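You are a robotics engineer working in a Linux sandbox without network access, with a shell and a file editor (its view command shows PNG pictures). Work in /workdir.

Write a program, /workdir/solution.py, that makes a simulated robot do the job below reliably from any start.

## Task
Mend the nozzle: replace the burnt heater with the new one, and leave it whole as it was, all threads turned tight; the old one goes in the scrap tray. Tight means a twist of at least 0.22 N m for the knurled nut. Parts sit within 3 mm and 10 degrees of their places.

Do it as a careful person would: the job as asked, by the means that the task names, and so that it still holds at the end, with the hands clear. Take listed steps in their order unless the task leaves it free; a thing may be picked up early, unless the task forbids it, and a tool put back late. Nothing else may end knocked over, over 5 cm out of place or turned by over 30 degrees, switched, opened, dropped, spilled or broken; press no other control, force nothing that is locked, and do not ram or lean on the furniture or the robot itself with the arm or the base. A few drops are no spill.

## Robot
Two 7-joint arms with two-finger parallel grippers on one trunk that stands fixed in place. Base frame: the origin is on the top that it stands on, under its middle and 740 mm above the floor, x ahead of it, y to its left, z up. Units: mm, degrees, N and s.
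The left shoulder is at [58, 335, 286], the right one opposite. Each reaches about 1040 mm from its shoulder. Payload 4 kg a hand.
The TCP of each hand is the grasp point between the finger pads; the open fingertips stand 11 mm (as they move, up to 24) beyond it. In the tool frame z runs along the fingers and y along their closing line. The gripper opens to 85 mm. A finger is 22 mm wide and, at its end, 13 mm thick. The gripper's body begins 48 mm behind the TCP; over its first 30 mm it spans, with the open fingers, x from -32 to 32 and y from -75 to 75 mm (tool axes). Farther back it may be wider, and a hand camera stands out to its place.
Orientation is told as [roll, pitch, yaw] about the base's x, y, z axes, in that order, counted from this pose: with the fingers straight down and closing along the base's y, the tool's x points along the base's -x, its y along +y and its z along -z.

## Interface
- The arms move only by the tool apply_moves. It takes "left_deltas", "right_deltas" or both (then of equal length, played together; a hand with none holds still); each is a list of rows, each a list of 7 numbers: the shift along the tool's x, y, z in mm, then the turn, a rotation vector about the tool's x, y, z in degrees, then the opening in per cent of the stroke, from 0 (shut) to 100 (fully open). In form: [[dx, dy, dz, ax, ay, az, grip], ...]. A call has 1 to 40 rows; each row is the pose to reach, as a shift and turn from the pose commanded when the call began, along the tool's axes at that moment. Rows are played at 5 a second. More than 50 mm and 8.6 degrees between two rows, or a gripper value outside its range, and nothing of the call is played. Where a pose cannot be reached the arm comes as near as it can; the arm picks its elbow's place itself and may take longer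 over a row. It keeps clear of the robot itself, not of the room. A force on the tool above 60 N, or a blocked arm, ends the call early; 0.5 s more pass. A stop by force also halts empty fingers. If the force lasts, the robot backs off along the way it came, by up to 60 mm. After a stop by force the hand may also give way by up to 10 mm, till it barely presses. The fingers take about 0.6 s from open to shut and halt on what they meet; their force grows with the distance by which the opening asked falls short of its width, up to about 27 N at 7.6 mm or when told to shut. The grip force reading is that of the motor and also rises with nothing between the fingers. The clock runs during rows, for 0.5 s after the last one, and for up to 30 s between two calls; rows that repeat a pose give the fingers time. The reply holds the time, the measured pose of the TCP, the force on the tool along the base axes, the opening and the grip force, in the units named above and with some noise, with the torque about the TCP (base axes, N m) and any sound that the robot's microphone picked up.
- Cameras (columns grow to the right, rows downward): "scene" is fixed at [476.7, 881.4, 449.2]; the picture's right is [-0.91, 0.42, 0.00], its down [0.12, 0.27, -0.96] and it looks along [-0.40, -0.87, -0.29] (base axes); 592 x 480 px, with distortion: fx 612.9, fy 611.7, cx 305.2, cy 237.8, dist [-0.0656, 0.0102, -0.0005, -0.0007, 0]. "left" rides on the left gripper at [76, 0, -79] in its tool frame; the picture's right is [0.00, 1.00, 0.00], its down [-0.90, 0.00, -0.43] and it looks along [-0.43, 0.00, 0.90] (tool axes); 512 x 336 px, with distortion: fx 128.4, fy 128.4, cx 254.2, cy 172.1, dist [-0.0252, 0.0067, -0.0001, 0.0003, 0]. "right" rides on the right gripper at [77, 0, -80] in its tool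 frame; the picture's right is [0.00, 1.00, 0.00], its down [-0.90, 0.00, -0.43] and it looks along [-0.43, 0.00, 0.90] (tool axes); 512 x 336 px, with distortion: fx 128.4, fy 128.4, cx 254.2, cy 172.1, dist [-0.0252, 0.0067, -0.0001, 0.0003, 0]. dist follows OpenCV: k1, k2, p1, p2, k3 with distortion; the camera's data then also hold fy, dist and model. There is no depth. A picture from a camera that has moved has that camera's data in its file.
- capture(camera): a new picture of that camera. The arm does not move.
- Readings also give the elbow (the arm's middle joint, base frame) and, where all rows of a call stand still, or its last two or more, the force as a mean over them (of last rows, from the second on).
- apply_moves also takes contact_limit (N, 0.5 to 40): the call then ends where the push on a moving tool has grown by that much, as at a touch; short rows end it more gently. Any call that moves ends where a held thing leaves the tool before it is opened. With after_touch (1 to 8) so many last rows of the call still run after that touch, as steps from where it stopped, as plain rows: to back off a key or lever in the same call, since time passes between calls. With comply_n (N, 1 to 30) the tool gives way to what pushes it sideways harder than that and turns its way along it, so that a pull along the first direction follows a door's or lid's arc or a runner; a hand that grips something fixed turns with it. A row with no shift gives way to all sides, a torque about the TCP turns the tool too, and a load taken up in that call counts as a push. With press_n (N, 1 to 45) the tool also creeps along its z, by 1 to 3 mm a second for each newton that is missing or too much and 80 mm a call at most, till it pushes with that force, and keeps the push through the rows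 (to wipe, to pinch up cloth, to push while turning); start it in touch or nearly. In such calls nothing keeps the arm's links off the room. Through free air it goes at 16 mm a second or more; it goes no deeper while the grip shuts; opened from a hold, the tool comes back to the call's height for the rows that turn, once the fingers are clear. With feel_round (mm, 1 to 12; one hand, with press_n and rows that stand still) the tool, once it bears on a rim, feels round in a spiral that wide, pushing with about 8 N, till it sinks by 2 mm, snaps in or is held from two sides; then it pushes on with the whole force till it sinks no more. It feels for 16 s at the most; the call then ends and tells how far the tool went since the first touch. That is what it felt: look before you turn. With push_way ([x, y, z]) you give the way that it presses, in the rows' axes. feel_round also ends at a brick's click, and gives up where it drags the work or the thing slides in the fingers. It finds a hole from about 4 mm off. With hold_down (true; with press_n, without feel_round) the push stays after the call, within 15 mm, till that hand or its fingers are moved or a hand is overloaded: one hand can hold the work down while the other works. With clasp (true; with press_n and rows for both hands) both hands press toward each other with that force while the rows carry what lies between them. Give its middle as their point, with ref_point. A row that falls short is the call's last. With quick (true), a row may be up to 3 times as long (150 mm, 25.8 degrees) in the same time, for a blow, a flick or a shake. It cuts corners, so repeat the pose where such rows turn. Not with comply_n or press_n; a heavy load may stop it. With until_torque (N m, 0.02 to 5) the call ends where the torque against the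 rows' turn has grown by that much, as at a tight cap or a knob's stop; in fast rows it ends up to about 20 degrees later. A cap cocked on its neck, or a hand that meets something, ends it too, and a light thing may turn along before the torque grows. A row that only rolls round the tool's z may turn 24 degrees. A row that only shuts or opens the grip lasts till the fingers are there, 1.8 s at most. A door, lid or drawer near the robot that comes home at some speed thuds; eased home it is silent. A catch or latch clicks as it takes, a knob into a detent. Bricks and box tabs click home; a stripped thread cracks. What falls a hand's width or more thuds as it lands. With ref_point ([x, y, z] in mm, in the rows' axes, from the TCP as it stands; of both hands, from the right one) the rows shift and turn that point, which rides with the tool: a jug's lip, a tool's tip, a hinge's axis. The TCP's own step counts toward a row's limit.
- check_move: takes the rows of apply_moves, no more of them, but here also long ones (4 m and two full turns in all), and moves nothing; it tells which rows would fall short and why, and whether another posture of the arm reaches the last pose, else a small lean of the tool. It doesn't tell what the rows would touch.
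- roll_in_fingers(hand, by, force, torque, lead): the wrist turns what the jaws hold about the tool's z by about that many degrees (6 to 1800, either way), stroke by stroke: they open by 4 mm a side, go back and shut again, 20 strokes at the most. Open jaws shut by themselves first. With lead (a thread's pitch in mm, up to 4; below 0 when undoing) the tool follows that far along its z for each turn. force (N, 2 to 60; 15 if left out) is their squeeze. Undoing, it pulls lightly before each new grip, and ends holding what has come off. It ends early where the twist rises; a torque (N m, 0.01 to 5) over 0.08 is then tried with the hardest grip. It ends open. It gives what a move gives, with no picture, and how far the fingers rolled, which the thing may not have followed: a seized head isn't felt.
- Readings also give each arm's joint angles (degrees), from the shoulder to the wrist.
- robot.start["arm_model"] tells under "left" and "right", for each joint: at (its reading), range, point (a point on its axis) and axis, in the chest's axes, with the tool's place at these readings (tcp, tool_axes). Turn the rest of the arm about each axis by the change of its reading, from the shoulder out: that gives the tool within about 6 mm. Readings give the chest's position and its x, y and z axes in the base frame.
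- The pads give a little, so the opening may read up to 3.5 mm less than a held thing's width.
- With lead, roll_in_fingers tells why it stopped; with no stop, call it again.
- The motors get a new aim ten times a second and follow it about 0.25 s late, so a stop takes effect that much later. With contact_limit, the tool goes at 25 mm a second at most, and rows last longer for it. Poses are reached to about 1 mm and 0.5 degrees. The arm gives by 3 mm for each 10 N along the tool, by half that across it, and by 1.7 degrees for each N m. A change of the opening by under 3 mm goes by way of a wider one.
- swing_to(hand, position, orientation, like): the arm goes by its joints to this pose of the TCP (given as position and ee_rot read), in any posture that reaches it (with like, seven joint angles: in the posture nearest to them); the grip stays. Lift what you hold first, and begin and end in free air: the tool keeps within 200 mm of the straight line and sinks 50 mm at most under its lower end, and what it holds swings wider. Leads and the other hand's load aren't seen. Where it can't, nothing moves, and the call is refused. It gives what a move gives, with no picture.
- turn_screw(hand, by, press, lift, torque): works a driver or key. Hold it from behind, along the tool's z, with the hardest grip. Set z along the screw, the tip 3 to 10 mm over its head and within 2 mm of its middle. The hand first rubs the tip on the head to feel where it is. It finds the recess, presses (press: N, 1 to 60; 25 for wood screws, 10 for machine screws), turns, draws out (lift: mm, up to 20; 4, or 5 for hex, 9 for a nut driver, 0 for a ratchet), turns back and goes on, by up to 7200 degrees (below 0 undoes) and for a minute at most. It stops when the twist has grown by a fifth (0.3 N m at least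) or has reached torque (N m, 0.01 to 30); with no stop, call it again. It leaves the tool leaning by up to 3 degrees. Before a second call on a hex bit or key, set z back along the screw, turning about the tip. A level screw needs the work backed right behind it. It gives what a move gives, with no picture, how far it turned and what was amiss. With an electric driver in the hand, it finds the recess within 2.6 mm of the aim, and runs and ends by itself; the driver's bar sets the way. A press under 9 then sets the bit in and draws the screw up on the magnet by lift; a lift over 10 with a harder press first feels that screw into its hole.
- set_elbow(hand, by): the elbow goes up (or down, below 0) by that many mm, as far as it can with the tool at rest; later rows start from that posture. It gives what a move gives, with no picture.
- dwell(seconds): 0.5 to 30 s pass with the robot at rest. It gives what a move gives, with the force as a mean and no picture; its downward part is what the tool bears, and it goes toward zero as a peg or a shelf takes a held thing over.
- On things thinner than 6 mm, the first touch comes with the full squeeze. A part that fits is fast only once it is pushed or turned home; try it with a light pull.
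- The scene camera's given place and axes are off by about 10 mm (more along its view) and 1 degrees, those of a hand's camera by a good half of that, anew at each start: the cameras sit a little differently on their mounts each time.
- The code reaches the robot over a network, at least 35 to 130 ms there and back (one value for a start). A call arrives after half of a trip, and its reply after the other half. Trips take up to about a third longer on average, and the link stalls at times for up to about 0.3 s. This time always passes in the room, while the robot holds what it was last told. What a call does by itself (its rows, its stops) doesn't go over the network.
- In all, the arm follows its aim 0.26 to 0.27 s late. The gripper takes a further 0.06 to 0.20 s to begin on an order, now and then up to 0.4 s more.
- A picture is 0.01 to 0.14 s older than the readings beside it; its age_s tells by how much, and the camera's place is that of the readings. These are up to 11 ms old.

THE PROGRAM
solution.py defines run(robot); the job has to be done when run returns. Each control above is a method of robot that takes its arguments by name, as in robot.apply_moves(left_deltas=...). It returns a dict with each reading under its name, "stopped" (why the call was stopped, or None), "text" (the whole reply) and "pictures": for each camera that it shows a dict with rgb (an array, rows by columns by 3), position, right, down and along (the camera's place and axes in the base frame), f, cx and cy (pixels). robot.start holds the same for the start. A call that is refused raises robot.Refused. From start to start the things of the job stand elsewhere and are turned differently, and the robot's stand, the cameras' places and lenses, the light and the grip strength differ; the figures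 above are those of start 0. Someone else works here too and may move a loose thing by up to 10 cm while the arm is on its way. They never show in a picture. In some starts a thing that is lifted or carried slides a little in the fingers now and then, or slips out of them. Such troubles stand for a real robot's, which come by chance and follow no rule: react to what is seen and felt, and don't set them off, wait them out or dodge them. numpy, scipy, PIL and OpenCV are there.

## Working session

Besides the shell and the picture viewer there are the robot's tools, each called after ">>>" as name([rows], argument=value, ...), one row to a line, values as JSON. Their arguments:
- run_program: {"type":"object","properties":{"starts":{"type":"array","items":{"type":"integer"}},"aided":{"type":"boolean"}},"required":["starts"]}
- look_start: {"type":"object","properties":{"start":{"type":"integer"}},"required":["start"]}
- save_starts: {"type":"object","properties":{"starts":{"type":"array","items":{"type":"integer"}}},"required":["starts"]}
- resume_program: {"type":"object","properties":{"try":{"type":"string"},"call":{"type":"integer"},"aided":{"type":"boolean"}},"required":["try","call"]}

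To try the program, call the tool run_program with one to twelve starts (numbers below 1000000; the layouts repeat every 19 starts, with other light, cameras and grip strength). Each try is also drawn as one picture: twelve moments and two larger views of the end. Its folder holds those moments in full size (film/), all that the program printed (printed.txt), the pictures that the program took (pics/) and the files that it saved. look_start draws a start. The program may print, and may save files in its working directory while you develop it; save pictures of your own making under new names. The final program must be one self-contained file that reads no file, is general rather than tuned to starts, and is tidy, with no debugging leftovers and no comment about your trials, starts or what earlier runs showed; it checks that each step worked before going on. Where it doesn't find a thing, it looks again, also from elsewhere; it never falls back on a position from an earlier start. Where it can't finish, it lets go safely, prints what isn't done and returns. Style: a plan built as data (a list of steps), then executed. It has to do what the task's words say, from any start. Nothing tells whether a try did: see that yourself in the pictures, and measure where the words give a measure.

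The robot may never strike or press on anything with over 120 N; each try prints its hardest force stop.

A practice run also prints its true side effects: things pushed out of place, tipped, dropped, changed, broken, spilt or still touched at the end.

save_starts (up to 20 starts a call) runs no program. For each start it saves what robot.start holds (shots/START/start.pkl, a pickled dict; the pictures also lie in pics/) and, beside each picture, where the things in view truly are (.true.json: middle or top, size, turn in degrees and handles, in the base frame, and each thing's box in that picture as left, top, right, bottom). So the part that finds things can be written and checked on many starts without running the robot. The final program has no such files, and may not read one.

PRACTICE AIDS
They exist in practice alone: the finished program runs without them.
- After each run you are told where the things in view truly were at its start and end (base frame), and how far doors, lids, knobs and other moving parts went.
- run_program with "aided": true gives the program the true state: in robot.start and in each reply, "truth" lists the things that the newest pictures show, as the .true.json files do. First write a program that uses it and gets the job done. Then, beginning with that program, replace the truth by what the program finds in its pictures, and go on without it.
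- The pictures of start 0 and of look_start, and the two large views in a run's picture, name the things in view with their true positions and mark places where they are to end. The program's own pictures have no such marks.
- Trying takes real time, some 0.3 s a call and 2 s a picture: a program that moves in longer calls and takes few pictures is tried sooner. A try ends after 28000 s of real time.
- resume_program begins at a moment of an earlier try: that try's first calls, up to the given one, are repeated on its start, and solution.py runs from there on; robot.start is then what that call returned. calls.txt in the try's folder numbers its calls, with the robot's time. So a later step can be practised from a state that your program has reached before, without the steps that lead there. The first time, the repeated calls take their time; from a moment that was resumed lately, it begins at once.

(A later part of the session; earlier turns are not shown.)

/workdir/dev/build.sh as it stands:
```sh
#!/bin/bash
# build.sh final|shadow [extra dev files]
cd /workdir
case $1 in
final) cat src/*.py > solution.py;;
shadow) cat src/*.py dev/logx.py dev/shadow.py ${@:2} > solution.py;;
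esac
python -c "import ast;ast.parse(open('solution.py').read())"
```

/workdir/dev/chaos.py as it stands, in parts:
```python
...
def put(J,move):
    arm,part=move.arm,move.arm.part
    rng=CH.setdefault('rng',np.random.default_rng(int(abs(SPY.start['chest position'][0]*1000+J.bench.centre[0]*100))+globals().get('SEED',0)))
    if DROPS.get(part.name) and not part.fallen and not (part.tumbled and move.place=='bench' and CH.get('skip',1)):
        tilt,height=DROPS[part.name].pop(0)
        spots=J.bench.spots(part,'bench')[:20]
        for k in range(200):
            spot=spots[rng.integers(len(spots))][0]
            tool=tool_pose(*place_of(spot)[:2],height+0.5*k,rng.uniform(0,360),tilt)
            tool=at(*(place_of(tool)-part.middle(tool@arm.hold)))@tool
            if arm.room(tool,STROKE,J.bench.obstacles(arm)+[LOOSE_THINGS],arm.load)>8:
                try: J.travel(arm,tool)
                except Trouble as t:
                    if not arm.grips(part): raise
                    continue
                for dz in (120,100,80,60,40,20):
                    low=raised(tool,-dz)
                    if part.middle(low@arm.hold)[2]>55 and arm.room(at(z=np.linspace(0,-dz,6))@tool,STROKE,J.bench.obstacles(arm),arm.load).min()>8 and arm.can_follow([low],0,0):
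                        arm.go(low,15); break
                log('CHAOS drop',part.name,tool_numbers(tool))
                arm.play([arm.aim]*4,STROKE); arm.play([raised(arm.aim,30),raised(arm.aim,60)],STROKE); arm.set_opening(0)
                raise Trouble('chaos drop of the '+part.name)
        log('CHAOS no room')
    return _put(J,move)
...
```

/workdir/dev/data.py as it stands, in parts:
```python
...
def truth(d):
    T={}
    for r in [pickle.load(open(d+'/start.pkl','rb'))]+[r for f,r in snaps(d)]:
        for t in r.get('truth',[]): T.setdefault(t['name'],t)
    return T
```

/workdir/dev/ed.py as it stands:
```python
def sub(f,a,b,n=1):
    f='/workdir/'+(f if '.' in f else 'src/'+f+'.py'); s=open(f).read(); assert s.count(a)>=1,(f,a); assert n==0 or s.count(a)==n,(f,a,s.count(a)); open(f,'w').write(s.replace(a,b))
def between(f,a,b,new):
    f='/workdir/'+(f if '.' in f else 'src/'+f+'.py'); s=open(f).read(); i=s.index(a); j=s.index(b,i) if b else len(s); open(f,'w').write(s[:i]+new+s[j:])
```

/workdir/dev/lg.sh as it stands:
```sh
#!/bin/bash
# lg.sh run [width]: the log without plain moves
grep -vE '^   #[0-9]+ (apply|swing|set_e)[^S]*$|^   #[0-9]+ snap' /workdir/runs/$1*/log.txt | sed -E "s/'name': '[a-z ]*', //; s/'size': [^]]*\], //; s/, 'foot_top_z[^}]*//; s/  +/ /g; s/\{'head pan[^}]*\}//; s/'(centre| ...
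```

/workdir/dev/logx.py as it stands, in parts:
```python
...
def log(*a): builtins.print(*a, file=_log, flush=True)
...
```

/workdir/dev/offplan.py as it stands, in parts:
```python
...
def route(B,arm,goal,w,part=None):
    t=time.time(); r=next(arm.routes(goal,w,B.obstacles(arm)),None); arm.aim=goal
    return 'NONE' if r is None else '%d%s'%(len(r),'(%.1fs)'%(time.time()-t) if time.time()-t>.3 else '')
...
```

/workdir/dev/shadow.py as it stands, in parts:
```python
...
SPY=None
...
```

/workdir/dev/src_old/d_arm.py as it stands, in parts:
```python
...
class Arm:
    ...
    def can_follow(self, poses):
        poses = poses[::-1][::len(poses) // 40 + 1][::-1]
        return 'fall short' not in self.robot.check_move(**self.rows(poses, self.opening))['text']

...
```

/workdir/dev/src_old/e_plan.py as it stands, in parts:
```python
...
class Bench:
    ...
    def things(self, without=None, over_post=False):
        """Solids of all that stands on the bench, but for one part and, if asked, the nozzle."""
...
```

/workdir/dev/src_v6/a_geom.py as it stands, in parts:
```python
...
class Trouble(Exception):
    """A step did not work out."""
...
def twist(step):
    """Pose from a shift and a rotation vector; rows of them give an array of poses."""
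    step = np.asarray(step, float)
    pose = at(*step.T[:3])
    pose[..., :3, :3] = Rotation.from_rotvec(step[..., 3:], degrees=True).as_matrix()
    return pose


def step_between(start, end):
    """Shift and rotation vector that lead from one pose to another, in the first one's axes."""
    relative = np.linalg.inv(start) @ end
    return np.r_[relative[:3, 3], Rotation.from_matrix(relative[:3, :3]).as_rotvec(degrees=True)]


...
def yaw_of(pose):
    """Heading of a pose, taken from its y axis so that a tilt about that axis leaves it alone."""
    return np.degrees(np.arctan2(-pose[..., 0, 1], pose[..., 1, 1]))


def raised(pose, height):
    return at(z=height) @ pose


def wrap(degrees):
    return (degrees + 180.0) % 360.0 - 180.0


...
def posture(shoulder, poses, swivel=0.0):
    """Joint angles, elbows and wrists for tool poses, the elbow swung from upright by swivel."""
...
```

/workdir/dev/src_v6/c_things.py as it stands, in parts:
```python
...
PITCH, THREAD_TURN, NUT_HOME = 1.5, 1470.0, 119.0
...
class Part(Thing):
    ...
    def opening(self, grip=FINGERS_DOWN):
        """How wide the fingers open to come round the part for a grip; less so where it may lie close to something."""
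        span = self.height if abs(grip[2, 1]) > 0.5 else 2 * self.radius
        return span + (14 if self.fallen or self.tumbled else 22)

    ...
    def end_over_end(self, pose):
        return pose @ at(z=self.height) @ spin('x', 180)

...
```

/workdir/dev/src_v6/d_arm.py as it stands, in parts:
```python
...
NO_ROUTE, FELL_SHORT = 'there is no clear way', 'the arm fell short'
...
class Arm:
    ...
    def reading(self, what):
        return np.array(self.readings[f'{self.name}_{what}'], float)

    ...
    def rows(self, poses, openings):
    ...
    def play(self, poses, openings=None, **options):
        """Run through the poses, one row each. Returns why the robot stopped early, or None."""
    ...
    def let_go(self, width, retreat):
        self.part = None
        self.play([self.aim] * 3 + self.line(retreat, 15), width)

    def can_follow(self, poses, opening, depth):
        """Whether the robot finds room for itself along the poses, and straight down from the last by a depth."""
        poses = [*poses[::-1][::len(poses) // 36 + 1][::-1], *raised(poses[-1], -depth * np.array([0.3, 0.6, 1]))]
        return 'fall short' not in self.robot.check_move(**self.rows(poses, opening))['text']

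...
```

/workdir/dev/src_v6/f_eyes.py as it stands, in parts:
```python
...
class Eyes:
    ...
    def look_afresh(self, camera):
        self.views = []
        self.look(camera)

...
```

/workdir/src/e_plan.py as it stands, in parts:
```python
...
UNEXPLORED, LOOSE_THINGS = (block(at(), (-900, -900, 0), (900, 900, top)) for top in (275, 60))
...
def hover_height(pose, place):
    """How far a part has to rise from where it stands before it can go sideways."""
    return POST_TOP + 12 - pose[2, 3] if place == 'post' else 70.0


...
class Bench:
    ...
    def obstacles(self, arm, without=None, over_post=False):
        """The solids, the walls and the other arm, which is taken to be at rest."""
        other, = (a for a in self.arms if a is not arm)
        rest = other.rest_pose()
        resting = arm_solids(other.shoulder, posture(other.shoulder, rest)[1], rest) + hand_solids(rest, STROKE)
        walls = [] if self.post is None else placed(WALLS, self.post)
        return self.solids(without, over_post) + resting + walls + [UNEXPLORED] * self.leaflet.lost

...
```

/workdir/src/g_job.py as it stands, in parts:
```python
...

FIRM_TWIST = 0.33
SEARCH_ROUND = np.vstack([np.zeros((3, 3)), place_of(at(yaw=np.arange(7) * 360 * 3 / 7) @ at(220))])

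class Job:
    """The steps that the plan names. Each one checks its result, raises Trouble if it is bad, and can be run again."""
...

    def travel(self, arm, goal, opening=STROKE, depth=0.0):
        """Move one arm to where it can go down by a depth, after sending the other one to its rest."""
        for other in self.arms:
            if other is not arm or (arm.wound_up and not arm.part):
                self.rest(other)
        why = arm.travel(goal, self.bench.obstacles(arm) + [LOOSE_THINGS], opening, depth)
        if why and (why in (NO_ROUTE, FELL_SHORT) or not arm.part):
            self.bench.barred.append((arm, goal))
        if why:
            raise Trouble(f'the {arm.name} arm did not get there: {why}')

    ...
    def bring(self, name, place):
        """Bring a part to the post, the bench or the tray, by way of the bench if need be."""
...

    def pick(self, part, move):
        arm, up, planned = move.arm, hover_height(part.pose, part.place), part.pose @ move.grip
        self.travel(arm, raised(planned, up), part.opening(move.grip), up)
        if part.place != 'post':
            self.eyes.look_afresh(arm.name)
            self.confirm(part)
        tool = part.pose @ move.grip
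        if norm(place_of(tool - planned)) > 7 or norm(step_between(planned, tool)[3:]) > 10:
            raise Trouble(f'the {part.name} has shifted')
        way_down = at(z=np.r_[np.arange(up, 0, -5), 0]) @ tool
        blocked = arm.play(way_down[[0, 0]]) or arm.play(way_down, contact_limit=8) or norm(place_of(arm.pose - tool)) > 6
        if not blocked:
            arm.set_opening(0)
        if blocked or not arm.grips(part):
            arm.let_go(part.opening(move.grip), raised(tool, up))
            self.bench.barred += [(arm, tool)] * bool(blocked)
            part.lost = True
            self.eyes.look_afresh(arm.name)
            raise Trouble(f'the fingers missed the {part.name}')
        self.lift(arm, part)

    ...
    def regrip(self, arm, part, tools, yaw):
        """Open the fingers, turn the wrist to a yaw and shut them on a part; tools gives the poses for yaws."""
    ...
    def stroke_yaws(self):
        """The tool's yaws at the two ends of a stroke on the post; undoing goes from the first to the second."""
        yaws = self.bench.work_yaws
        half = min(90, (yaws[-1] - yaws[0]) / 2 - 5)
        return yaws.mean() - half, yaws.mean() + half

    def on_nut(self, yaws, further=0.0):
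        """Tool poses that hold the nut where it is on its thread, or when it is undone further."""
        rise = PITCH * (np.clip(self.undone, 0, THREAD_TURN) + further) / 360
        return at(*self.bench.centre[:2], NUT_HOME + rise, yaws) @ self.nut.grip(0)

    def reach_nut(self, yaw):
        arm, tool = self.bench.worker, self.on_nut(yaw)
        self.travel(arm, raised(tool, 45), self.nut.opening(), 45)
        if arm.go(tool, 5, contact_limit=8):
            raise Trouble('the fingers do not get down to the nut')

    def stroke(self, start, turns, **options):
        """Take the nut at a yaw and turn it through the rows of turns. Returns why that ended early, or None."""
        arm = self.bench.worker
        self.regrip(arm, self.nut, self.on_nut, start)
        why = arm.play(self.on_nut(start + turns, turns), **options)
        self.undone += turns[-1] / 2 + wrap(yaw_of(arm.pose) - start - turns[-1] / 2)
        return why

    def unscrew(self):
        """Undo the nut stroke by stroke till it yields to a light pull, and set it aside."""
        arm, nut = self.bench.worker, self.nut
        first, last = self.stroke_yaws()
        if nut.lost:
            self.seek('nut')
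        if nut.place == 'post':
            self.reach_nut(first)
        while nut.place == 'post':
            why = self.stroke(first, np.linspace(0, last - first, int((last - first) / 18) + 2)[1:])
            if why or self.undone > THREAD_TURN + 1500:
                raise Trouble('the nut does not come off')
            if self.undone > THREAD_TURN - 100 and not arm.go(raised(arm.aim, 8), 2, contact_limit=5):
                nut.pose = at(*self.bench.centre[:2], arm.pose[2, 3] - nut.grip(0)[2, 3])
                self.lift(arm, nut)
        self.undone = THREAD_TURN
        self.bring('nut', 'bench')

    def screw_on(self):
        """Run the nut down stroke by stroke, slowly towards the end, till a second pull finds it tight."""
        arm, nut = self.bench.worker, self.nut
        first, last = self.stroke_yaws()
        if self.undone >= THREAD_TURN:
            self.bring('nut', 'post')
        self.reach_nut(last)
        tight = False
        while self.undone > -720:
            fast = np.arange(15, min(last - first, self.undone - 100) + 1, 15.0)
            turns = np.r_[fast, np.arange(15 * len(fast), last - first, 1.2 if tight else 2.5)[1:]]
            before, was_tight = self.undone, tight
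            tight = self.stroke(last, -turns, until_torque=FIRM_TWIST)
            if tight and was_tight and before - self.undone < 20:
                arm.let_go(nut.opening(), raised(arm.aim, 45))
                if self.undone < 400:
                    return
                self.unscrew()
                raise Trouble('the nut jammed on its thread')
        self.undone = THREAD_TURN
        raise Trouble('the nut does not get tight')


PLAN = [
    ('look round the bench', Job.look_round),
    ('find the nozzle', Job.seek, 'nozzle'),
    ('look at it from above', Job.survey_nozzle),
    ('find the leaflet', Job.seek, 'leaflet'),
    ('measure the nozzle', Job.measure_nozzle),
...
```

```bash
cd /workdir && cat > dev/p6.py <<'EOF'

def prelude(J):
    arm=J.bench.worker; first,last=J.stroke_yaws(); last-=90
    def nut(): J.eyes.look_afresh(arm.name); return SPY.truth['knurled nut']['yaw']
    J.reach_nut(last); log('TQ start',nut())
    for tq in (0.1,0.22,0.3,0.4,0.5,0.7):
        J.stroke(last-60,np.arange(10,51,10.)); log('TQ undone',nut())
        J.regrip(arm,J.nut,J.on_nut,last)
        for k in range(2):
            r=arm.robot.roll_in_fingers(hand=arm.name,by=180,torque=tq,lead=1.5); arm.readings.update(r); arm.aim=arm.pose; arm.opening=arm.width
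            log('TQ roll',tq,'nut',nut(),'tool',yaw_of(arm.pose),[l for l in r['text'].split('\n') if not l.startswith(('left','right_','chest','time'))])
    arm.let_go(J.nut.opening(),raised(arm.aim,45))
    raise SystemExit
EOF
bash dev/build.sh shadow dev/res.py dev/p6.py; grep -rn "roll_in_fingers" dev/*.py | head -5 | cut -c1-200
```

```text
dev/e2.py:12:    r=b.call('roll_in_fingers',hand=h,by=-90,force=30,lead=-2); print(r['text']); T(r)
dev/e3.py:4:        r=b.call('roll_in_fingers',hand=h,by=-360,force=20,lead=-2); b.show(h,'roll',r); extra(r); T(r)
dev/p6.py:10:            r=arm.robot.roll_in_fingers(hand=arm.name,by=180,torque=tq,lead=1.5); arm.readings.update(r); arm.aim=arm.pose; arm.opening=arm.width
```

>>> resume_program(try="038_start215", call=176, aided=true)

```text
start 215: the program ran to its end; ended at 737 s after 55 calls; force stops 0; side effects: none; picture: runs/040_start215/film.png
truly, at the start (base frame, mm): heater middle [192.0, 312.0, 25.0], turned -40.0 degrees; heat guard middle [130.0, 150.0, 80.0], turned 90.0 degrees; clamp ring middle [130.0, 150.0, 115.0], turned 90.0 degrees; knurled nut middle [130.0, 150.0, 126.0], turned 90.0 degrees; burnt heater middle [142.0, 150.0, 75.0], turned 90.0 degrees; scrap tray top [150.0, -130.0, 4.0], turned 87.0 degrees
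truly, at the end (base frame, mm): heater middle [142.0, 151.0, 75.0], turned 90.0 degrees; heat guard middle [131.0, 150.0, 80.0], turned 91.0 degrees; clamp ring middle [130.0, 149.0, 114.0], turned 87.0 degrees; knurled nut middle [130.0, 150.0, 126.0], turned 115.0 degrees; burnt heater middle [161.0, -129.0, 29.0], turned 91.0 degrees; scrap tray top [150.0, -130.0, 4.0], turned 87.0 degrees; leaflet middle [-185.0, 152.0, 133.0], turned 86.0 degrees; scrap tray middle [150.0, -130.0, 15.0], turned 87.0 degrees
```

```bash
cd /workdir; grep -E "^TQ|roll_" runs/040_start215/log.txt | cut -c1-420
```

```text
TQ start 128.0
TQ undone 177.0
   #187 roll_ r t506/53 p[130.2 150.0 142.8] r[0.1 -0.1 -84.9] F[-0.06 0.17 0.04] T-0.01 w55.2 q[98 35 26 94 -18 56 29] the twist at the wrist rose to the torque asked for {'fingers rolled': 31.0 'strokes': 2}
TQ roll 0.1 nut 139.0 tool -84.8998254669862 ['fingers rolled: 31.0', 'strokes: 2', 'stopped: the twist at the wrist rose to the torque asked for']
   #189 roll_ r t518/75 p[130.0 149.8 142.5] r[0.0 -0.1 -88.3] F[-0.18 -0.08 -0.09] T0.00 w54.0 q[98 35 26 94 -18 56 26] the twist at the wrist rose to the torque asked for {'fingers rolled': 0.0 'strokes': 2}
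TQ roll 0.1 nut 135.0 tool -88.3 ['fingers rolled: 0.0', 'strokes: 2', 'stopped: the twist at the wrist rose to the torque asked for']
TQ undone -175.0
   #195 roll_ r t551/130 p[130.1 149.9 143.8] r[-0.1 -0.1 23.7] F[-0.06 -0.1 0.25] T-0.01 w54.1 q[78 33 -5 93 4 54 119] the twist at the wrist rose to the torque asked for {'fingers rolled': 51.0 'strokes': 3}
TQ roll 0.22 nut 128.0 tool 23.699825466986187 ['fingers rolled: 51.0', 'strokes: 3', 'stopped: the twist at the wrist rose to the torque asked for']
   #197 roll_ r t563/149 p[130.4 149.9 143.7] r[-0.1 -0.1 13.7] F[-0.14 0.02 0.09] T0.03 w54.1 q[79 33 -4 92 3 54 110] the twist at the wrist rose to the torque asked for {'fingers rolled': 1.0 'strokes': 2}
TQ roll 0.22 nut 117.0 tool 13.69982546698619 ['fingers rolled: 1.0', 'strokes: 2', 'stopped: the twist at the wrist rose to the torque asked for']
TQ undone 144.0
   #203 roll_ r t588/189 p[130.1 149.8 144.4] r[0.1 0.2 -67.6] F[0.1 0.08 0.05] T-0.02 w55.1 q[100 35 28 94 -19 56 48] the twist at the wrist rose to the torque asked for {'fingers rolled': 27.0 'strokes': 2}
TQ roll 0.3 nut 127.0 tool -67.60034906549595 ['fingers rolled: 27.0', 'strokes: 2', 'stopped: the twist at the wrist rose to the torque asked for']
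   #205 roll_ r t600/213 p[129.9 150.0 144.4] r[-0.1 0.2 -71.5] F[-0.24 -0.06 0.14] T-0.01 w54.0 q[99 35 28 94 -19 56 44] the twist at the wrist rose to the torque asked for {'fingers rolled': 1.0 'strokes': 2}
TQ roll 0.3 nut 123.0 tool -71.49965093450403 ['fingers rolled: 1.0', 'strokes: 2', 'stopped: the twist at the wrist rose to the torque asked for']
TQ undone 174.0
   #211 roll_ r t632/267 p[129.4 149.8 144.8] r[0.0 0.1 12.9] F[-0.05 -0.01 -0.11] T0.03 w55.0 q[81 33 -1 93 0 54 111] the twist at the wrist rose to the torque asked for {'fingers rolled': 50.0 'strokes': 3}
TQ roll 0.4 nut 117.0 tool 12.9 ['fingers rolled: 50.0', 'strokes: 3', 'stopped: the twist at the wrist rose to the torque asked for']
   #213 roll_ r t645/287 p[129.5 149.9 144.5] r[-0.1 0.1 10.6] F[-0.04 0.14 -0.13] T0.01 w53.5 q[81 33 -1 93 1 54 108] the twist at the wrist rose to the torque asked for {'fingers rolled': 1.0 'strokes': 2}
TQ roll 0.4 nut 116.0 tool 10.600174533013808 ['fingers rolled: 1.0', 'strokes: 2', 'stopped: the twist at the wrist rose to the torque asked for']
TQ undone 143.0
   #219 roll_ r t670/328 p[129.8 149.5 144.8] r[0.2 -0.2 -78.8] F[0.09 -0.11 -0.12] T0.01 w55.5 q[100 35 29 93 -19 57 36] the twist at the wrist rose to the torque asked for {'fingers rolled': 27.0 'strokes': 2}
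TQ roll 0.5 nut 116.0 tool -78.79930186688146 ['fingers rolled: 27.0', 'strokes: 2', 'stopped: the twist at the wrist rose to the torque asked for']
   #221 roll_ r t694/372 p[130.7 149.7 144.1] r[0.0 -0.3 -20.6] F[0.25 0.11 -0.04] T-0.03 w54.0 q[85 33 4 93 -3 54 80] the twist at the wrist rose to the torque asked for {'fingers rolled': 60.0 'strokes': 3}
TQ roll 0.5 nut 116.0 tool -20.6 ['fingers rolled: 60.0', 'strokes: 3', 'stopped: the twist at the wrist rose to the torque asked for']
TQ undone 117.0
   #227 roll_ r t724/424 p[130.6 153.1 146.1] r[-0.2 0.1 -99.3] F[-0.19 0.13 0.16] T0.00 w54.9 q[83 33 2 92 -2 54 1]  {'fingers rolled': 180.0 'strokes': 2}
TQ roll 0.7 nut 116.0 tool -99.29965093290905 ['fingers rolled: 180.0', 'strokes: 2']
   #229 roll_ r t735/448 p[130.0 148.2 145.8] r[0.2 -0.3 80.7] F[0.08 -0.17 0.13] T0.00 w55.2 q[103 35 34 94 -23 57 -161]  {'fingers rolled': 180.0 'strokes': 2}
TQ roll 0.7 nut 115.0 tool 80.70104719701943 ['fingers rolled: 180.0', 'strokes: 2']
```

```bash
cd /workdir && cat > dev/t.py <<'EOF'
exec(open('/workdir/dev/ed.py').read())
sub('g_job','FIRM_TWIST = 0.33\n','SNUG_TWIST, FIRM_TWIST = 0.3, 0.5\n')
between('g_job','    def stroke(self, start','    def unscrew(self','''    def stroke(self, start, turns, until=None):
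        """Take the nut at a yaw and turn it by the rows of turns, or until a twist. Returns why it ended early."""
        arm = self.bench.worker
        self.regrip(arm, self.nut, self.on_nut, start)
        limit = {'until_torque': max(until - float(arm.reading('wrist_torque')[2]), 0.2)} if until else {}
        why = arm.play(self.on_nut(start + turns, turns), **limit)
        self.undone += turns[-1] / 2 + wrap(yaw_of(arm.pose) - start - turns[-1] / 2)
        return why

''')
between('g_job','    def screw_on(self','\n\nPLAN = ','''    def screw_on(self):
        """Run the nut down stroke by stroke till it is snug, and pull it tight."""
        arm, nut = self.bench.worker, self.nut
        first, last = self.stroke_yaws()
        if self.undone >= THREAD_TURN:
            self.bring('nut', 'post')
        self.reach_nut(last)
        pull = -np.arange(1.2, min(last - first, 40), 1.2)
        while self.undone > -720:
            fast = np.arange(15, min(last - first, self.undone - 100) + 1, 15.0)
            turns = -np.r_[fast, np.arange(15 * len(fast), last - first, 2.5)[1:]]
            snug = self.stroke(last, turns, SNUG_TWIST)
            # weak fingers slip before the firm twist; a last pull then tells that from a nut that still runs
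            if snug and (self.stroke(last, pull, FIRM_TWIST) or self.stroke(last, pull, SNUG_TWIST)):
                arm.let_go(nut.opening(), raised(arm.aim, 45))
                if self.undone < 400:
                    return
                self.unscrew()
                raise Trouble('the nut jammed on its thread')
        self.undone = THREAD_TURN
        raise Trouble('the nut does not get tight')
''')
EOF
python dev/t.py && cat > dev/p6.py <<'EOF'

def prelude(J):
    arm=J.bench.worker; first,last=J.stroke_yaws()
    def nut(): J.eyes.look_afresh(arm.name); return SPY.truth['knurled nut']['yaw']
    st=Job.stroke
    def stroke(s,start,turns,until=None):
        u=s.undone; r=st(s,start,turns,until); log('TQ   until',until,'turned %.0f'%(s.undone-u),bool(r),'w',arm.width,'nut',nut()); return r
    Job.stroke=stroke
    for k in range(7):
        J.reach_nut(first)
        for _ in range(3):
            J.stroke(first,np.arange(10,41+7*k,7.))
            if wrap(nut()-140)>0: break
        J.undone=60; J.screw_on(); log('TQ END',nut())
    raise SystemExit
EOF
bash dev/build.sh shadow dev/res.py dev/p6.py
```

```text
(no output)
```

>>> resume_program(try="038_start215", call=176, aided=true)

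```text
start 215: the program ran to its end; ended at 772 s after 133 calls; force stops 0; side effects: none; picture: runs/041_start215/film.png
truly, at the start (base frame, mm): heater middle [192.0, 312.0, 25.0], turned -40.0 degrees; heat guard middle [130.0, 150.0, 80.0], turned 90.0 degrees; clamp ring middle [130.0, 150.0, 115.0], turned 90.0 degrees; knurled nut middle [130.0, 150.0, 126.0], turned 90.0 degrees; burnt heater middle [142.0, 150.0, 75.0], turned 90.0 degrees; scrap tray top [150.0, -130.0, 4.0], turned 87.0 degrees
truly, at the end (base frame, mm): heater middle [142.0, 151.0, 75.0], turned 90.0 degrees; heat guard middle [131.0, 150.0, 80.0], turned 91.0 degrees; clamp ring middle [130.0, 149.0, 114.0], turned 87.0 degrees; knurled nut middle [130.0, 150.0, 126.0], turned 124.0 degrees; burnt heater middle [161.0, -129.0, 29.0], turned 91.0 degrees; scrap tray top [150.0, -130.0, 4.0], turned 87.0 degrees; leaflet middle [-185.0, 152.0, 133.0], turned 86.0 degrees; scrap tray middle [150.0, -130.0, 15.0], turned 87.0 degrees
```

```bash
cd /workdir; grep -E "^TQ" runs/041_start215/log.txt | cut -c1-420
```

```text
TQ   until None turned 38 False w 36.2 nut 165.0
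TQ   until 0.3 turned -39 True w 36.9 nut 126.0
TQ   until 0.5 turned -5 True w 35.9 nut 120.0
TQ END 120.0
TQ   until None turned 45 False w 36.1 nut 167.0
TQ   until 0.3 turned -62 True w 35.3 nut 123.0
TQ   until 0.5 turned -9 True w 35.9 nut 118.0
TQ END 118.0
TQ   until None turned 53 False w 36.0 nut 147.0
TQ   until 0.3 turned -30 True w 35.9 nut 125.0
TQ   until 0.5 turned -7 True w 36.3 nut 119.0
TQ END 119.0
TQ   until None turned 59 False w 36.5 nut 177.0
TQ   until 0.3 turned -60 True w 35.5 nut 125.0
TQ   until 0.5 turned -39 False w 35.5 nut 116.0
TQ   until 0.3 turned -8 True w 35.7 nut 116.0
TQ END 116.0
TQ   until None turned 67 False w 36.1 nut 161.0
TQ   until 0.3 turned -34 True w 36.4 nut 125.0
TQ   until 0.5 turned -7 True w 36.0 nut 119.0
TQ END 119.0
TQ   until None turned 74 False w 36.4 nut -168.0
TQ   until 0.3 turned -73 True w 36.3 nut 123.0
TQ   until 0.5 turned -7 True w 35.8 nut 119.0
TQ END 119.0
TQ   until None turned 80 False w 36.4 nut -161.0
TQ   until 0.3 turned -74 True w 36.9 nut 126.0
TQ   until 0.5 turned -1 True w 35.5 nut 124.0
TQ END 124.0
```

```bash
cd /workdir && cat > dev/t.py <<'EOF'
exec(open('/workdir/dev/ed.py').read())
between('g_job','    def screw_on(self','\n\nPLAN = ','''    def pull_tight(self, yaw):
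        """Pull the snug nut twice, till the twist is firm or the fingers slip. Returns whether it then stands fast."""
        turns = -np.arange(1.2, 40, 1.2)
        for _ in range(2):
            self.stroke(yaw, turns, FIRM_TWIST)
        return bool(self.stroke(yaw, turns, SNUG_TWIST))

    def screw_on(self):
        """Run the nut down stroke by stroke, slowly towards the end, till it is snug, and pull it tight."""
        arm, nut = self.bench.worker, self.nut
        first, last = self.stroke_yaws()
        if self.undone >= THREAD_TURN:
            self.bring('nut', 'post')
        self.reach_nut(last)
        while self.undone > -720:
            fast = np.arange(15, min(last - first, self.undone - 100) + 1, 15.0)
            turns = -np.r_[fast, np.arange(15 * len(fast), last - first, 2.5)[1:]]
            if self.stroke(last, turns, SNUG_TWIST) and self.pull_tight(last):
                arm.let_go(nut.opening(), raised(arm.aim, 45))
                if self.undone < 400:
                    return
                self.unscrew()
                raise Trouble('the nut jammed on its thread')
        self.undone = THREAD_TURN
        raise Trouble('the nut does not get tight')
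''')
EOF
python dev/t.py && cat > dev/tq.py <<'EOF'

_st=Job.stroke
def stroke(s,start,turns,until=None):
    u=s.undone; r=_st(s,start,turns,until)
    if until and (r or until>0.4):
        s.eyes.look_afresh(s.bench.worker.name); log('TQ   until',until,'turned %.0f'%(s.undone-u),bool(r),'w',s.bench.worker.width,'f',s.bench.worker.reading('finger_force'),'nut',SPY.truth['knurled nut']['yaw'])
    return r
Job.stroke=stroke
EOF
bash dev/lg.sh 038_start217 190 | sed -n '/Step 12/,/Step 13/p'
```

```text
== Step 12: fit the new heater.
next_move right post score 5 put [169.7 250.6 109. -93.4 0. ]
confirm True new heater at [114.2 18.7 0. ] err [-0.1 0.7 0. ] yaw -2.6 tilt 0.0/0 moved [-0.3 -0.2 0. ] [0.58]
      6  check the arm would meet the other arm
== Trouble: the right arm did not get there: there is no clear way.
move_from_hand right bench score 30 put [ 253.6 118.5 58.6 -143.4 -0. ]
 #146 apply r t361/451 p[251.7 116.9 138] r[-0.1 -0.1 -143.1] T-0.02 w0.3 q[88 37 35 94 -24 57 -9] STOP 10: the held thing left the tool 
== Trouble: the right arm did not get there: stopped in row 10 (right hand): the held thing left the tool; the commanded pose is now the measured one.
locate new heater lost hand glimpse=None [0.22, 0.28, 0.3]
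with_plug True new heater FALLEN mid=[244.5 -35.1 20.5] axis=[0.21, -0.98, -0] truth={[234, -40, 16], 11, 90}
locate new heater lost hand glimpse=[244.5 -35.1 20.5] [0.51, 0.51, 0.2]
with_plug True new heater FALLEN mid=[244.6 -36.4 20.5] axis=[0.21, -0.98, -0] truth={[234, -40, 16], 11, 90}
locate new heater FALLEN mid=[244.6 -36.4 20.5] axis=[0.21, -0.98, -0] truth={[234, -40, 16], 11, 90} bench glimpse=[244.6 -36.4 20.5] [0.52, 0.52, 0.3]
next_move right bench score 28 put [265.5 122.9 34.9 20. -0. ]
confirm True new heater FALLEN mid=[243.6 -36.3 20.5] axis=[0.2, -0.98, -0] truth={[234, -40, 16], 11, 90} moved [-0.7 0. 0. ] [0.52]
check_hold new heater FALLEN mid=[253.4 119.9 92. ] axis=[0.94, 0.34, -0] truth={[258, 110, 88], 110, 90} change [ 0. 0. 0. 0. 0. -0.] [0.59, 0.58]
 #166 apply r t426/516 p[265.3 122.5 35.8] r[0.1 0.1 19.8] T0.00 w40.2 q[58 45 -11 95 12 41 124] STOP 20: touch 
lower new heater above 0.0
with_plug True new heater FALLEN mid=[253.6 117.3 20.5] axis=[0.95, 0.32, -0] truth={[259, 107, 16], 110, 90}
locate new heater lost bench glimpse=[253.6 117.3 20.5] [0.53, 0.53, 0.55]
with_plug True new heater FALLEN mid=[255. 117.9 20.5] axis=[0.94, 0.34, 0] truth={[259, 107, 16], 110, 90}
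locate new heater FALLEN mid=[255. 117.9 20.5] axis=[0.94, 0.34, 0] truth={[259, 107, 16], 110, 90} bench glimpse=[255. 117.9 20.5] [0.55, 0.55, 0.3]
next_move right bench score 3 put [ 257.3 121.6 59. -140. -15. ]
next_move right bench score 26 put [227.3 374.6 44.8 -40. 60. ]
confirm True new heater FALLEN mid=[257.6 118.7 20.5] axis=[0.94, 0.33, 0] truth={[259, 107, 16], 110, 90} moved [2.6 1. 0. ] [0.5]
check_hold new heater at [217.8 382.9 70.7] err [ 0.6 -0.2 2.7] yaw 6.1 tilt 0.0/0 change [-0. -0. 0. 0. -0. 0.] [0.64, 0.64]
 #183 apply r t473/585 p[227.7 375.4 47] r[-0.2 60.0 -40.1] T0.02 w40.4 q[41 80 -38 53 -28 54 108] STOP 19: touch 
lower new heater above 2.4
with_plug True new heater at [217.9 383.6 0. ] err [-0.4 -0.5 0. ] yaw -0.2 tilt 0.0/0
locate new heater lost bench glimpse=[217.9 383.6 24.4] [0.68, 0.68, 0.4]
with_plug True new heater at [217.7 383.7 0. ] err [-0.5 -0.4 0. ] yaw -1.8 tilt 0.0/0
locate new heater at [217.7 383.7 0. ] err [-0.5 -0.4 0. ] yaw -1.8 tilt 0.0/0 bench glimpse=[217.7 383.7 24.4] [0.7, 0.7, 0.35]
next_move right bench score 3 put [ 256.7 122.2 59. -130. -15. ]
confirm True new heater at [218.1 383.3 0. ] err [-0.2 -0.8 0. ] yaw -1.8 tilt 0.0/0 moved [ 0.3 -0.3 0. ] [0.57]
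check_hold new heater at [254.6 119.7 70.9] err [0.1 0.5 0.9] yaw -2.1 tilt 0.0/0 change [-0. -0. 0. -0. 0. 0.] [0.67, 0.66]
 #200 apply r t516/638 p[257.8 123.7 60.1] r[0.0 -15.0 -130.3] T0.03 w40.0 q[74 51 18 78 -18 68 -2] STOP 20: touch 
lower new heater above 0.0
confirm True new heater at [254.5 120.4 -0. ] err [-0. 1.2 -0. ] yaw -1.8 tilt 0.0/0 moved [0.8 1.9 0. ] [0.57]
next_move right post score 14 put [ 169.7 250.6 109. -179.2 0. ]
confirm True new heater at [254.6 120. -0. ] err [ 0.1 0.8 -0. ] yaw -1.8 tilt 0.0/0 moved [ 0.1 -0.5 0. ] [0.57]
check_hold new heater at [169.5 251.1 162.9] err [ 1. 0.7 -0.1] yaw -2.1 tilt 0.0/0 change [ 0. 0. 0. -0. -0. 0.] [0.55, 0.56]
 #214 apply r t539/664 p[170.4 250.5 108.7] r[0.0 0.0 -179.4] T-0.04 w40.9 q[95 51 32 71 -27 66 -61] STOP 28: touch 
lower new heater above -0.0
 #215 apply r t541/665 p[170.2 250.6 108.7] r[0.0 0.1 -179.1] T0.01 w40.9 q[95 51 32 71 -26 66 -61] STOP 4: the torque grew by the amount asked 
turn_to_stop 12 True above -0.0
 #216 apply r t543/669 p[170.3 249.7 108.8] r[0.3 0.0 176.3] T0.04 w40.9 q[95 51 33 71 -27 66 -65] STOP 8: the torque grew by the amount asked 
turn_to_stop -12 True above 0.1
turn_to_stop 2 False above 0.1
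feel_for_fork ok
== Step 13: refit the heat guard.
```

```bash
cd /workdir && cat > dev/t.py <<'EOF'
exec(open('/workdir/dev/ed.py').read())
between('d_arm','    def travel(self',None,'''    def route(self, goal, solids, opening, depth):
        """A clear path that the robot can follow, to a pose from which it can go down by a depth; or None."""
        routes = islice(self.routes(goal, self.width if self.part else max(self.width, opening), solids), 6)
        return next((poses for poses in routes if self.can_follow(poses, depth)), None)

    def travel(self, goal, solids, opening, depth=0.0):
        """Go to a pose on such a path; empty fingers take the opening. Returns why it did not get there, or None."""
        poses = self.route(goal, solids, opening, depth)
        if poses is None:
            return NO_ROUTE
        why = self.play(np.concatenate([poses[:-1], [goal, goal]]), self.opening if self.part else opening)
        sunk = posture(self.shoulder, goal)[1][2] - self.reading('elbow')[2]
        if not why and sunk > 60:
            self.readings.update(self.robot.set_elbow(hand=self.name, by=sunk))
        if np.abs(step_between(self.aim, self.pose)).max() > 2:
            self.aim = self.pose
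        return why
''')
sub('d_arm','def can_follow(self, poses, opening, depth):','def can_follow(self, poses, depth):')
sub('d_arm',"check_move(**self.rows(poses, opening))","check_move(**self.rows(poses, self.opening))")
sub('g_job','''    def pick(self, part, move):
        arm, up, planned = move.arm, hover_height(part.pose, part.place), part.pose @ move.grip
        self.travel(arm, raised(planned, up), part.opening(move.grip), up)
''','''    def check_way_on(self, part, move):
        """Make sure, before the part is taken, that the robot will find a way to the end of the move."""
        arm, up = move.arm, hover_height(move.goal, move.place)
        end = raised(move.goal, up) @ move.grip
        if arm.route(end, self.bench.obstacles(arm, part) + [LOOSE_THINGS], 0, up) is None:
            self.bench.barred.append((arm, end))
            raise Trouble(f'there is no clear way on for the {part.name}')

    def pick(self, part, move):
        arm, up, planned = move.arm, hover_height(part.pose, part.place), part.pose @ move.grip
        self.travel(arm, raised(planned, up), part.opening(move.grip), up)
        self.check_way_on(part, move)
''')
sub('dev/chaos.py',"arm.can_follow([low],0,0)","arm.can_follow([low],0)")
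EOF
python dev/t.py && cat >> dev/chaos.py <<'EOF'
FLIP=globals().get('FLIP',set())
_bring=Job.bring
def bring(J,name,place):
    if place=='post' and name in FLIP:
        FLIP.discard(name); p=J.bench.things[name]; p.pose=p.end_over_end(p.pose); log('CHAOS flip belief',name)
    return _bring(J,name,place)
Job.bring=bring
PLAN[:]=[(t,bring if s is _bring else s,*a) for t,s,*a in PLAN]
EOF
cat > dev/p5.py <<'EOF'

DROPS={'burnt heater':[(50,90)],'new heater':[(55,100)]}; FLIP={'nut','ring'}; SEED=1
EOF
export OMP_NUM_THREADS=1; time python dev/fake.py 2>&1 | tail -40; bash dev/build.sh shadow dev/p5.py dev/chaos.py dev/tq.py
```

```text
0 right [130. 390.] [ 80. 100.] rows 1989.5 3s
1 left [330. 590.] [ 170. -150.] rows 1976.5 3s
   new heater bench right -10 [  64. -503.  127.   70.  -30.] [ -15. -173.   57.  -40.  -30.]
2 left [160. 240.] [ 170. -250.] rows 2690.0 9s
3 left [160. 240.] [ 170. -250.] rows 2399.0 6s
4 left [330. 590.] [ 170. -150.] rows 1950.5 3s
5 left [330. 590.] [ 170. -150.] rows 1963.5 3s
6 right [130. 390.] [130. 150.] rows 2018.5 3s
7 right [130. 390.] [130. 100.] rows 1889.5 3s
   new heater post right 3 [ 114.   18.  129. -140.   -0.] [170. 250. 109. -96.  -0.]
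8 right [120. 200.] [170. 250.] rows 2346.0 4s
9 right [120. 200.] [170. 250.] rows 2444.0 5s
10 right [130. 390.] [ 80. 100.] rows 1973.5 3s
   new heater post left 3 [  97. -226.  129. -150.   -0.] [ 120. -100.  109.   74.   -0.]
11 left [330. 590.] [ 120. -100.] rows 1994.5 3s
12 right [140. 400.] [ 80. 150.] rows 1972.5 3s
13 right [120. 260.] [130. 200.] rows 2196.0 4s
   new heater bench right -8 [ 141. -542.  129.  110.  -15.] [ 259. -106.   59. -180.  -15.]
14 left [160. 240.] [ 170. -250.] rows 2802.0 9s
15 left [330. 590.] [ 120. -100.] rows 1922.5 3s
16 right [130. 390.] [ 30. 100.] rows 2020.5 11s
17 left [330. 590.] [ 120. -100.] rows 1920.5 3s
18 left [340. 600.] [ 230. -250.] rows 1963.5 3s
real	1m23.939s
user	1m22.220s
sys	0m1.525s
```

>>> run_program(starts=[219,220,221,222], aided=true)

```text
start 219: the program ran to its end; ended at 622 s after 177 calls; force stops 0; side effects: none; picture: runs/042_start219/film.png
truly, at the start (base frame, mm): heater middle [178.0, 289.0, 25.0], turned -127.0 degrees; heat guard middle [80.0, 100.0, 80.0], turned 90.0 degrees; clamp ring middle [80.0, 100.0, 115.0], turned 90.0 degrees; knurled nut middle [80.0, 100.0, 126.0], turned 90.0 degrees; burnt heater middle [92.0, 100.0, 75.0], turned 90.0 degrees; scrap tray top [100.0, -180.0, 4.0], turned 87.0 degrees
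truly, at the end (base frame, mm): heater middle [178.0, 289.0, 25.0], turned -127.0 degrees; heat guard middle [127.0, -20.0, 30.0], turned 110.0 degrees; clamp ring middle [153.0, 208.0, 5.0], turned 90.0 degrees; knurled nut middle [-16.0, 184.0, 8.0], turned 96.0 degrees; burnt heater middle [70.0, 247.0, 23.0], turned -94.0 degrees; scrap tray top [100.0, -180.0, 4.0], turned 87.0 degrees
Trouble: chaos drop of the burnt heater.
Trouble: the right arm did not get there: there is no clear way.
Trouble: the left arm did not get there: there is no clear way.
Trouble: no arm has room to stand the burnt heater up.
Not done: put the burnt heater in the scrap tray; fit the new heater; refit the heat guard; refit the clamp ri

start 220: the program ran to its end; ended at 1642 s after 490 calls; force stops 0; side effects: none; picture: runs/042_start220/film.png
truly, at the start (base frame, mm): heater middle [105.0, -234.0, 25.0], turned 46.0 degrees; heat guard middle [120.0, -100.0, 80.0], turned -90.0 degrees; clamp ring middle [120.0, -100.0, 115.0], turned -90.0 degrees; knurled nut middle [120.0, -100.0, 126.0], turned -90.0 degrees; burnt heater middle [108.0, -100.0, 75.0], turned -90.0 degrees; scrap tray top [100.0, 180.0, 4.0], turned -93.0 degrees; leaflet middle [344.0, -180.0, 133.0], turned -75.0 degrees; resin remover can middle [545.0, 280.0, 91.0], turned -78.0 degrees
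truly, at the end (base frame, mm): heater middle [108.0, -101.0, 75.0], turned -89.0 degrees; heat guard middle [121.0, -101.0, 80.0], turned -85.0 degrees; clamp ring middle [164.0, -288.0, 5.0], turned -87.0 degrees; knurled nut middle [194.0, -206.0, 8.0], turned 45.0 degrees; burnt heater middle [95.0, 185.0, 20.0], turned -13.0 degrees; scrap tray top [100.0, 180.0, 4.0], turned -93.0 degrees
Trouble: the burnt heater did not come up: stopped in row 10 (left hand): the held thing left the tool; the co
Trouble: chaos drop of the burnt heater.
Trouble: the burnt heater did not come to rest at the height of the tray.
Trouble: the left arm did not get there: the arm fell short.
Trouble: row 1 steps farther than a row can; nothing moved.
Trouble: the burnt heater has shifted.
Trouble: the left arm did not get there: there is no clear way.
Trouble: chaos drop of the new heater.
Trouble: the fingers missed the ring.
Trouble: the ring did not come up: the arm fell short.
Trouble: no arm has room to stand the ring up.
Not done: refit the clamp ring; screw the nut on tight; take the hands away.

start 221: the program ran to its end; ended at 3711 s after 1415 calls; force stops 0; side effects: none; picture: runs/042_start221/film.png
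truly, at the start (base frame, mm): heater middle [202.0, 128.0, 25.0], turned 153.0 degrees; heat guard middle [80.0, 150.0, 80.0], turned 90.0 degrees; clamp ring middle [80.0, 150.0, 115.0], turned 90.0 degrees; knurled nut middle [80.0, 150.0, 126.0], turned 90.0 degrees; burnt heater middle [92.0, 150.0, 75.0], turned 90.0 degrees; scrap tray top [100.0, -130.0, 4.0], turned 87.0 degrees
truly, at the end (base frame, mm): heater middle [92.0, 151.0, 75.0], turned 90.0 degrees; heat guard middle [81.0, 150.0, 80.0], turned 90.0 degrees; clamp ring middle [189.0, 210.0, 5.0], turned 56.0 degrees; knurled nut middle [164.0, 18.0, 8.0], turned -36.0 degrees; burnt heater middle [111.0, -131.0, 29.0], turned 90.0 degrees; scrap tray top [100.0, -130.0, 4.0], turned 87.0 degrees; leaflet middle [-192.0, 276.0, 133.0], turned 107.0 degrees; scrap tray middle [100.0, -130.0, 15.0], turned 87.0 degrees
Trouble: chaos drop of the new heater.
Trouble: the ring did not come up: the arm fell short.
Trouble: the ring does not get to the post.
Trouble: the right arm did not get there: the arm fell short.
Trouble: the ring did not come to rest at the height of the bench.
Trouble: the right arm did not get there: there is no clear way.
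Trouble: no arm has room to stand the ring up.
Not done: refit the clamp ring; screw the nut on tight; take the hands away.

start 222: the program ran to its end; ended at 4827 s after 1716 calls; force stops 0; side effects: none; picture: runs/042_start222/film.png
truly, at the start (base frame, mm): heater middle [171.0, 355.0, 25.0], turned -155.0 degrees; heat guard middle [130.0, 200.0, 80.0], turned 90.0 degrees; clamp ring middle [130.0, 200.0, 115.0], turned 90.0 degrees; knurled nut middle [130.0, 200.0, 126.0], turned 90.0 degrees; burnt heater middle [142.0, 200.0, 75.0], turned 90.0 degrees; scrap tray top [150.0, -80.0, 4.0], turned 87.0 degrees
truly, at the end (base frame, mm): heater middle [142.0, 201.0, 75.0], turned 90.0 degrees; heat guard middle [130.0, 202.0, 80.0], turned 91.0 degrees; clamp ring middle [154.0, 57.0, 5.0], turned -128.0 degrees; knurled nut middle [22.0, 164.0, 8.0], turned -68.0 degrees; burnt heater middle [137.0, -79.0, 29.0], turned -102.0 degrees; scrap tray top [150.0, -80.0, 4.0], turned 87.0 degrees
Trouble: chaos drop of the burnt heater.
Trouble: the right arm did not get there: there is no clear way.
Trouble: chaos drop of the new heater.
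Trouble: there is no clear way on for the new heater.
Trouble: the new heater did not come to rest at the height of the bench.
Trouble: no arm has room to stand the new heater up.
Trouble: the right arm did not get there: the arm fell short.
Trouble: the ring does not get to the post.
Trouble: the fingers missed the ring.
Not done: refit the clamp ring; screw the nut on tight; take the hands away.
```

```bash
cd /workdir; bash dev/lg.sh 042_start219 170 | sed -n '/Step 11/,$p' | head -70
```

```text
== Step 11: put the burnt heater in the scrap tray.
next_move right tray score 12 put [ 103.8 -176.6 61.5 -130. -30. ]
CHAOS drop burnt heater [ 88.1 217.9 130.4 -3.8 50. ]
== Trouble: chaos drop of the burnt heater.
with_plug False burnt heater FALLEN mid=[ 71.1 235.3 20.5] axis=[1, -0.09, 0] truth={[70, 247, 23], -94, 90}
locate burnt heater lost hand glimpse=[ 71.1 235.3 20.5] [0.59, 0.59, 0.59]
with_plug False burnt heater FALLEN mid=[ 71.7 235.4 20.5] axis=[-1, 0.09, -0] truth={[70, 247, 23], -94, 90}
locate burnt heater lost hand glimpse=[ 71.7 235.4 20.5] [0.47, 0.46, 0.46]
with_plug True burnt heater FALLEN mid=[ 70.5 235.5 20.5] axis=[1, -0.08, 0] truth={[70, 247, 23], -94, 90}
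locate burnt heater FALLEN mid=[ 70.5 235.5 20.5] axis=[1, -0.08, 0] truth={[70, 247, 23], -94, 90} bench glimpse=[ 70.5 235.5 20.5] [0.49, 0.49, 0.3]
next_move right tray score 8 put [ 115.9 -183. 34.7 177. -45. ]
      6  check the arm would meet the robot's body
== Trouble: the right arm did not get there: there is no clear way.
next_move left tray score 3 put [ 115.9 -183. 34.7 177. -45. ]
      6  check the arm would meet the robot's body
== Trouble: the left arm did not get there: there is no clear way.
next_move right tray score 6 put [ 104.7 -177.5 61.5 -140. -30. ]
next_move right bench score 5 put [ 66.8 218.2 47.8 170. -45. ]
      6  check the arm would meet the robot's body
== Trouble: the right arm did not get there: there is no clear way.
with_plug True burnt heater FALLEN mid=[101.6 238.1 20.5] axis=[1, -0.06, 0] truth={[70, 247, 23], -94, 90}
locate burnt heater lost bench glimpse=[101.6 238.1 20.5] [0.45, 0.33, 0.25]
with_plug True burnt heater FALLEN mid=[ 70.2 235.5 20.5] axis=[0.99, -0.1, -0] truth={[70, 247, 23], -94, 90}
locate burnt heater lost bench glimpse=[ 70.2 235.5 20.5] [0.31, 0.3, 0.31]
with_plug True burnt heater FALLEN mid=[ 68.1 235.6 20.5] axis=[1, -0.09, -0] truth={[70, 247, 23], -94, 90}
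locate burnt heater FALLEN mid=[ 68.1 235.6 20.5] axis=[1, -0.09, -0] truth={[70, 247, 23], -94, 90} bench glimpse=[ 68.1 235.6 20.5] [0.33, 0.34, 0.25]
      4 == Trouble: no arm has room to stand the burnt heater up.
with_plug True burnt heater FALLEN mid=[101.8 238. 20.5] axis=[1, -0.06, 0] truth={[70, 247, 23], -94, 90}
locate burnt heater lost bench glimpse=[101.8 238. 20.5] [0.45, 0.32, 0.26]
with_plug True burnt heater FALLEN mid=[ 70.8 234.9 20.5] axis=[0.99, -0.1, -0] truth={[70, 247, 23], -94, 90}
locate burnt heater lost bench glimpse=[ 70.8 234.9 20.5] [0.31, 0.3, 0.3]
with_plug True burnt heater FALLEN mid=[ 68. 235.6 20.5] axis=[1, -0.09, -0] truth={[70, 247, 23], -94, 90}
locate burnt heater FALLEN mid=[ 68. 235.6 20.5] axis=[1, -0.09, -0] truth={[70, 247, 23], -94, 90} bench glimpse=[ 68. 235.6 20.5] [0.32, 0.32, 0.25]
      4 == Trouble: no arm has room to stand the burnt heater up.
with_plug True burnt heater FALLEN mid=[101.7 238. 20.5] axis=[1, -0.06, 0] truth={[70, 247, 23], -94, 90}
locate burnt heater lost bench glimpse=[101.7 238. 20.5] [0.45, 0.32, 0.26]
with_plug True burnt heater FALLEN mid=[ 70.4 235.4 20.5] axis=[0.99, -0.1, -0] truth={[70, 247, 23], -94, 90}
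locate burnt heater lost bench glimpse=[ 70.4 235.4 20.5] [0.31, 0.3, 0.3]
with_plug True burnt heater FALLEN mid=[ 69.2 235.4 20.5] axis=[1, -0.09, 0] truth={[70, 247, 23], -94, 90}
locate burnt heater FALLEN mid=[ 69.2 235.4 20.5] axis=[1, -0.09, 0] truth={[70, 247, 23], -94, 90} bench glimpse=[ 69.2 235.4 20.5] [0.33, 0.33, 0.25]
      4 == Trouble: no arm has room to stand the burnt heater up.
== Not done: put the burnt heater in the scrap tray; fit the new heater; refit the heat guard; refit the clamp ring; screw the nut on tight; take the hands away.
```

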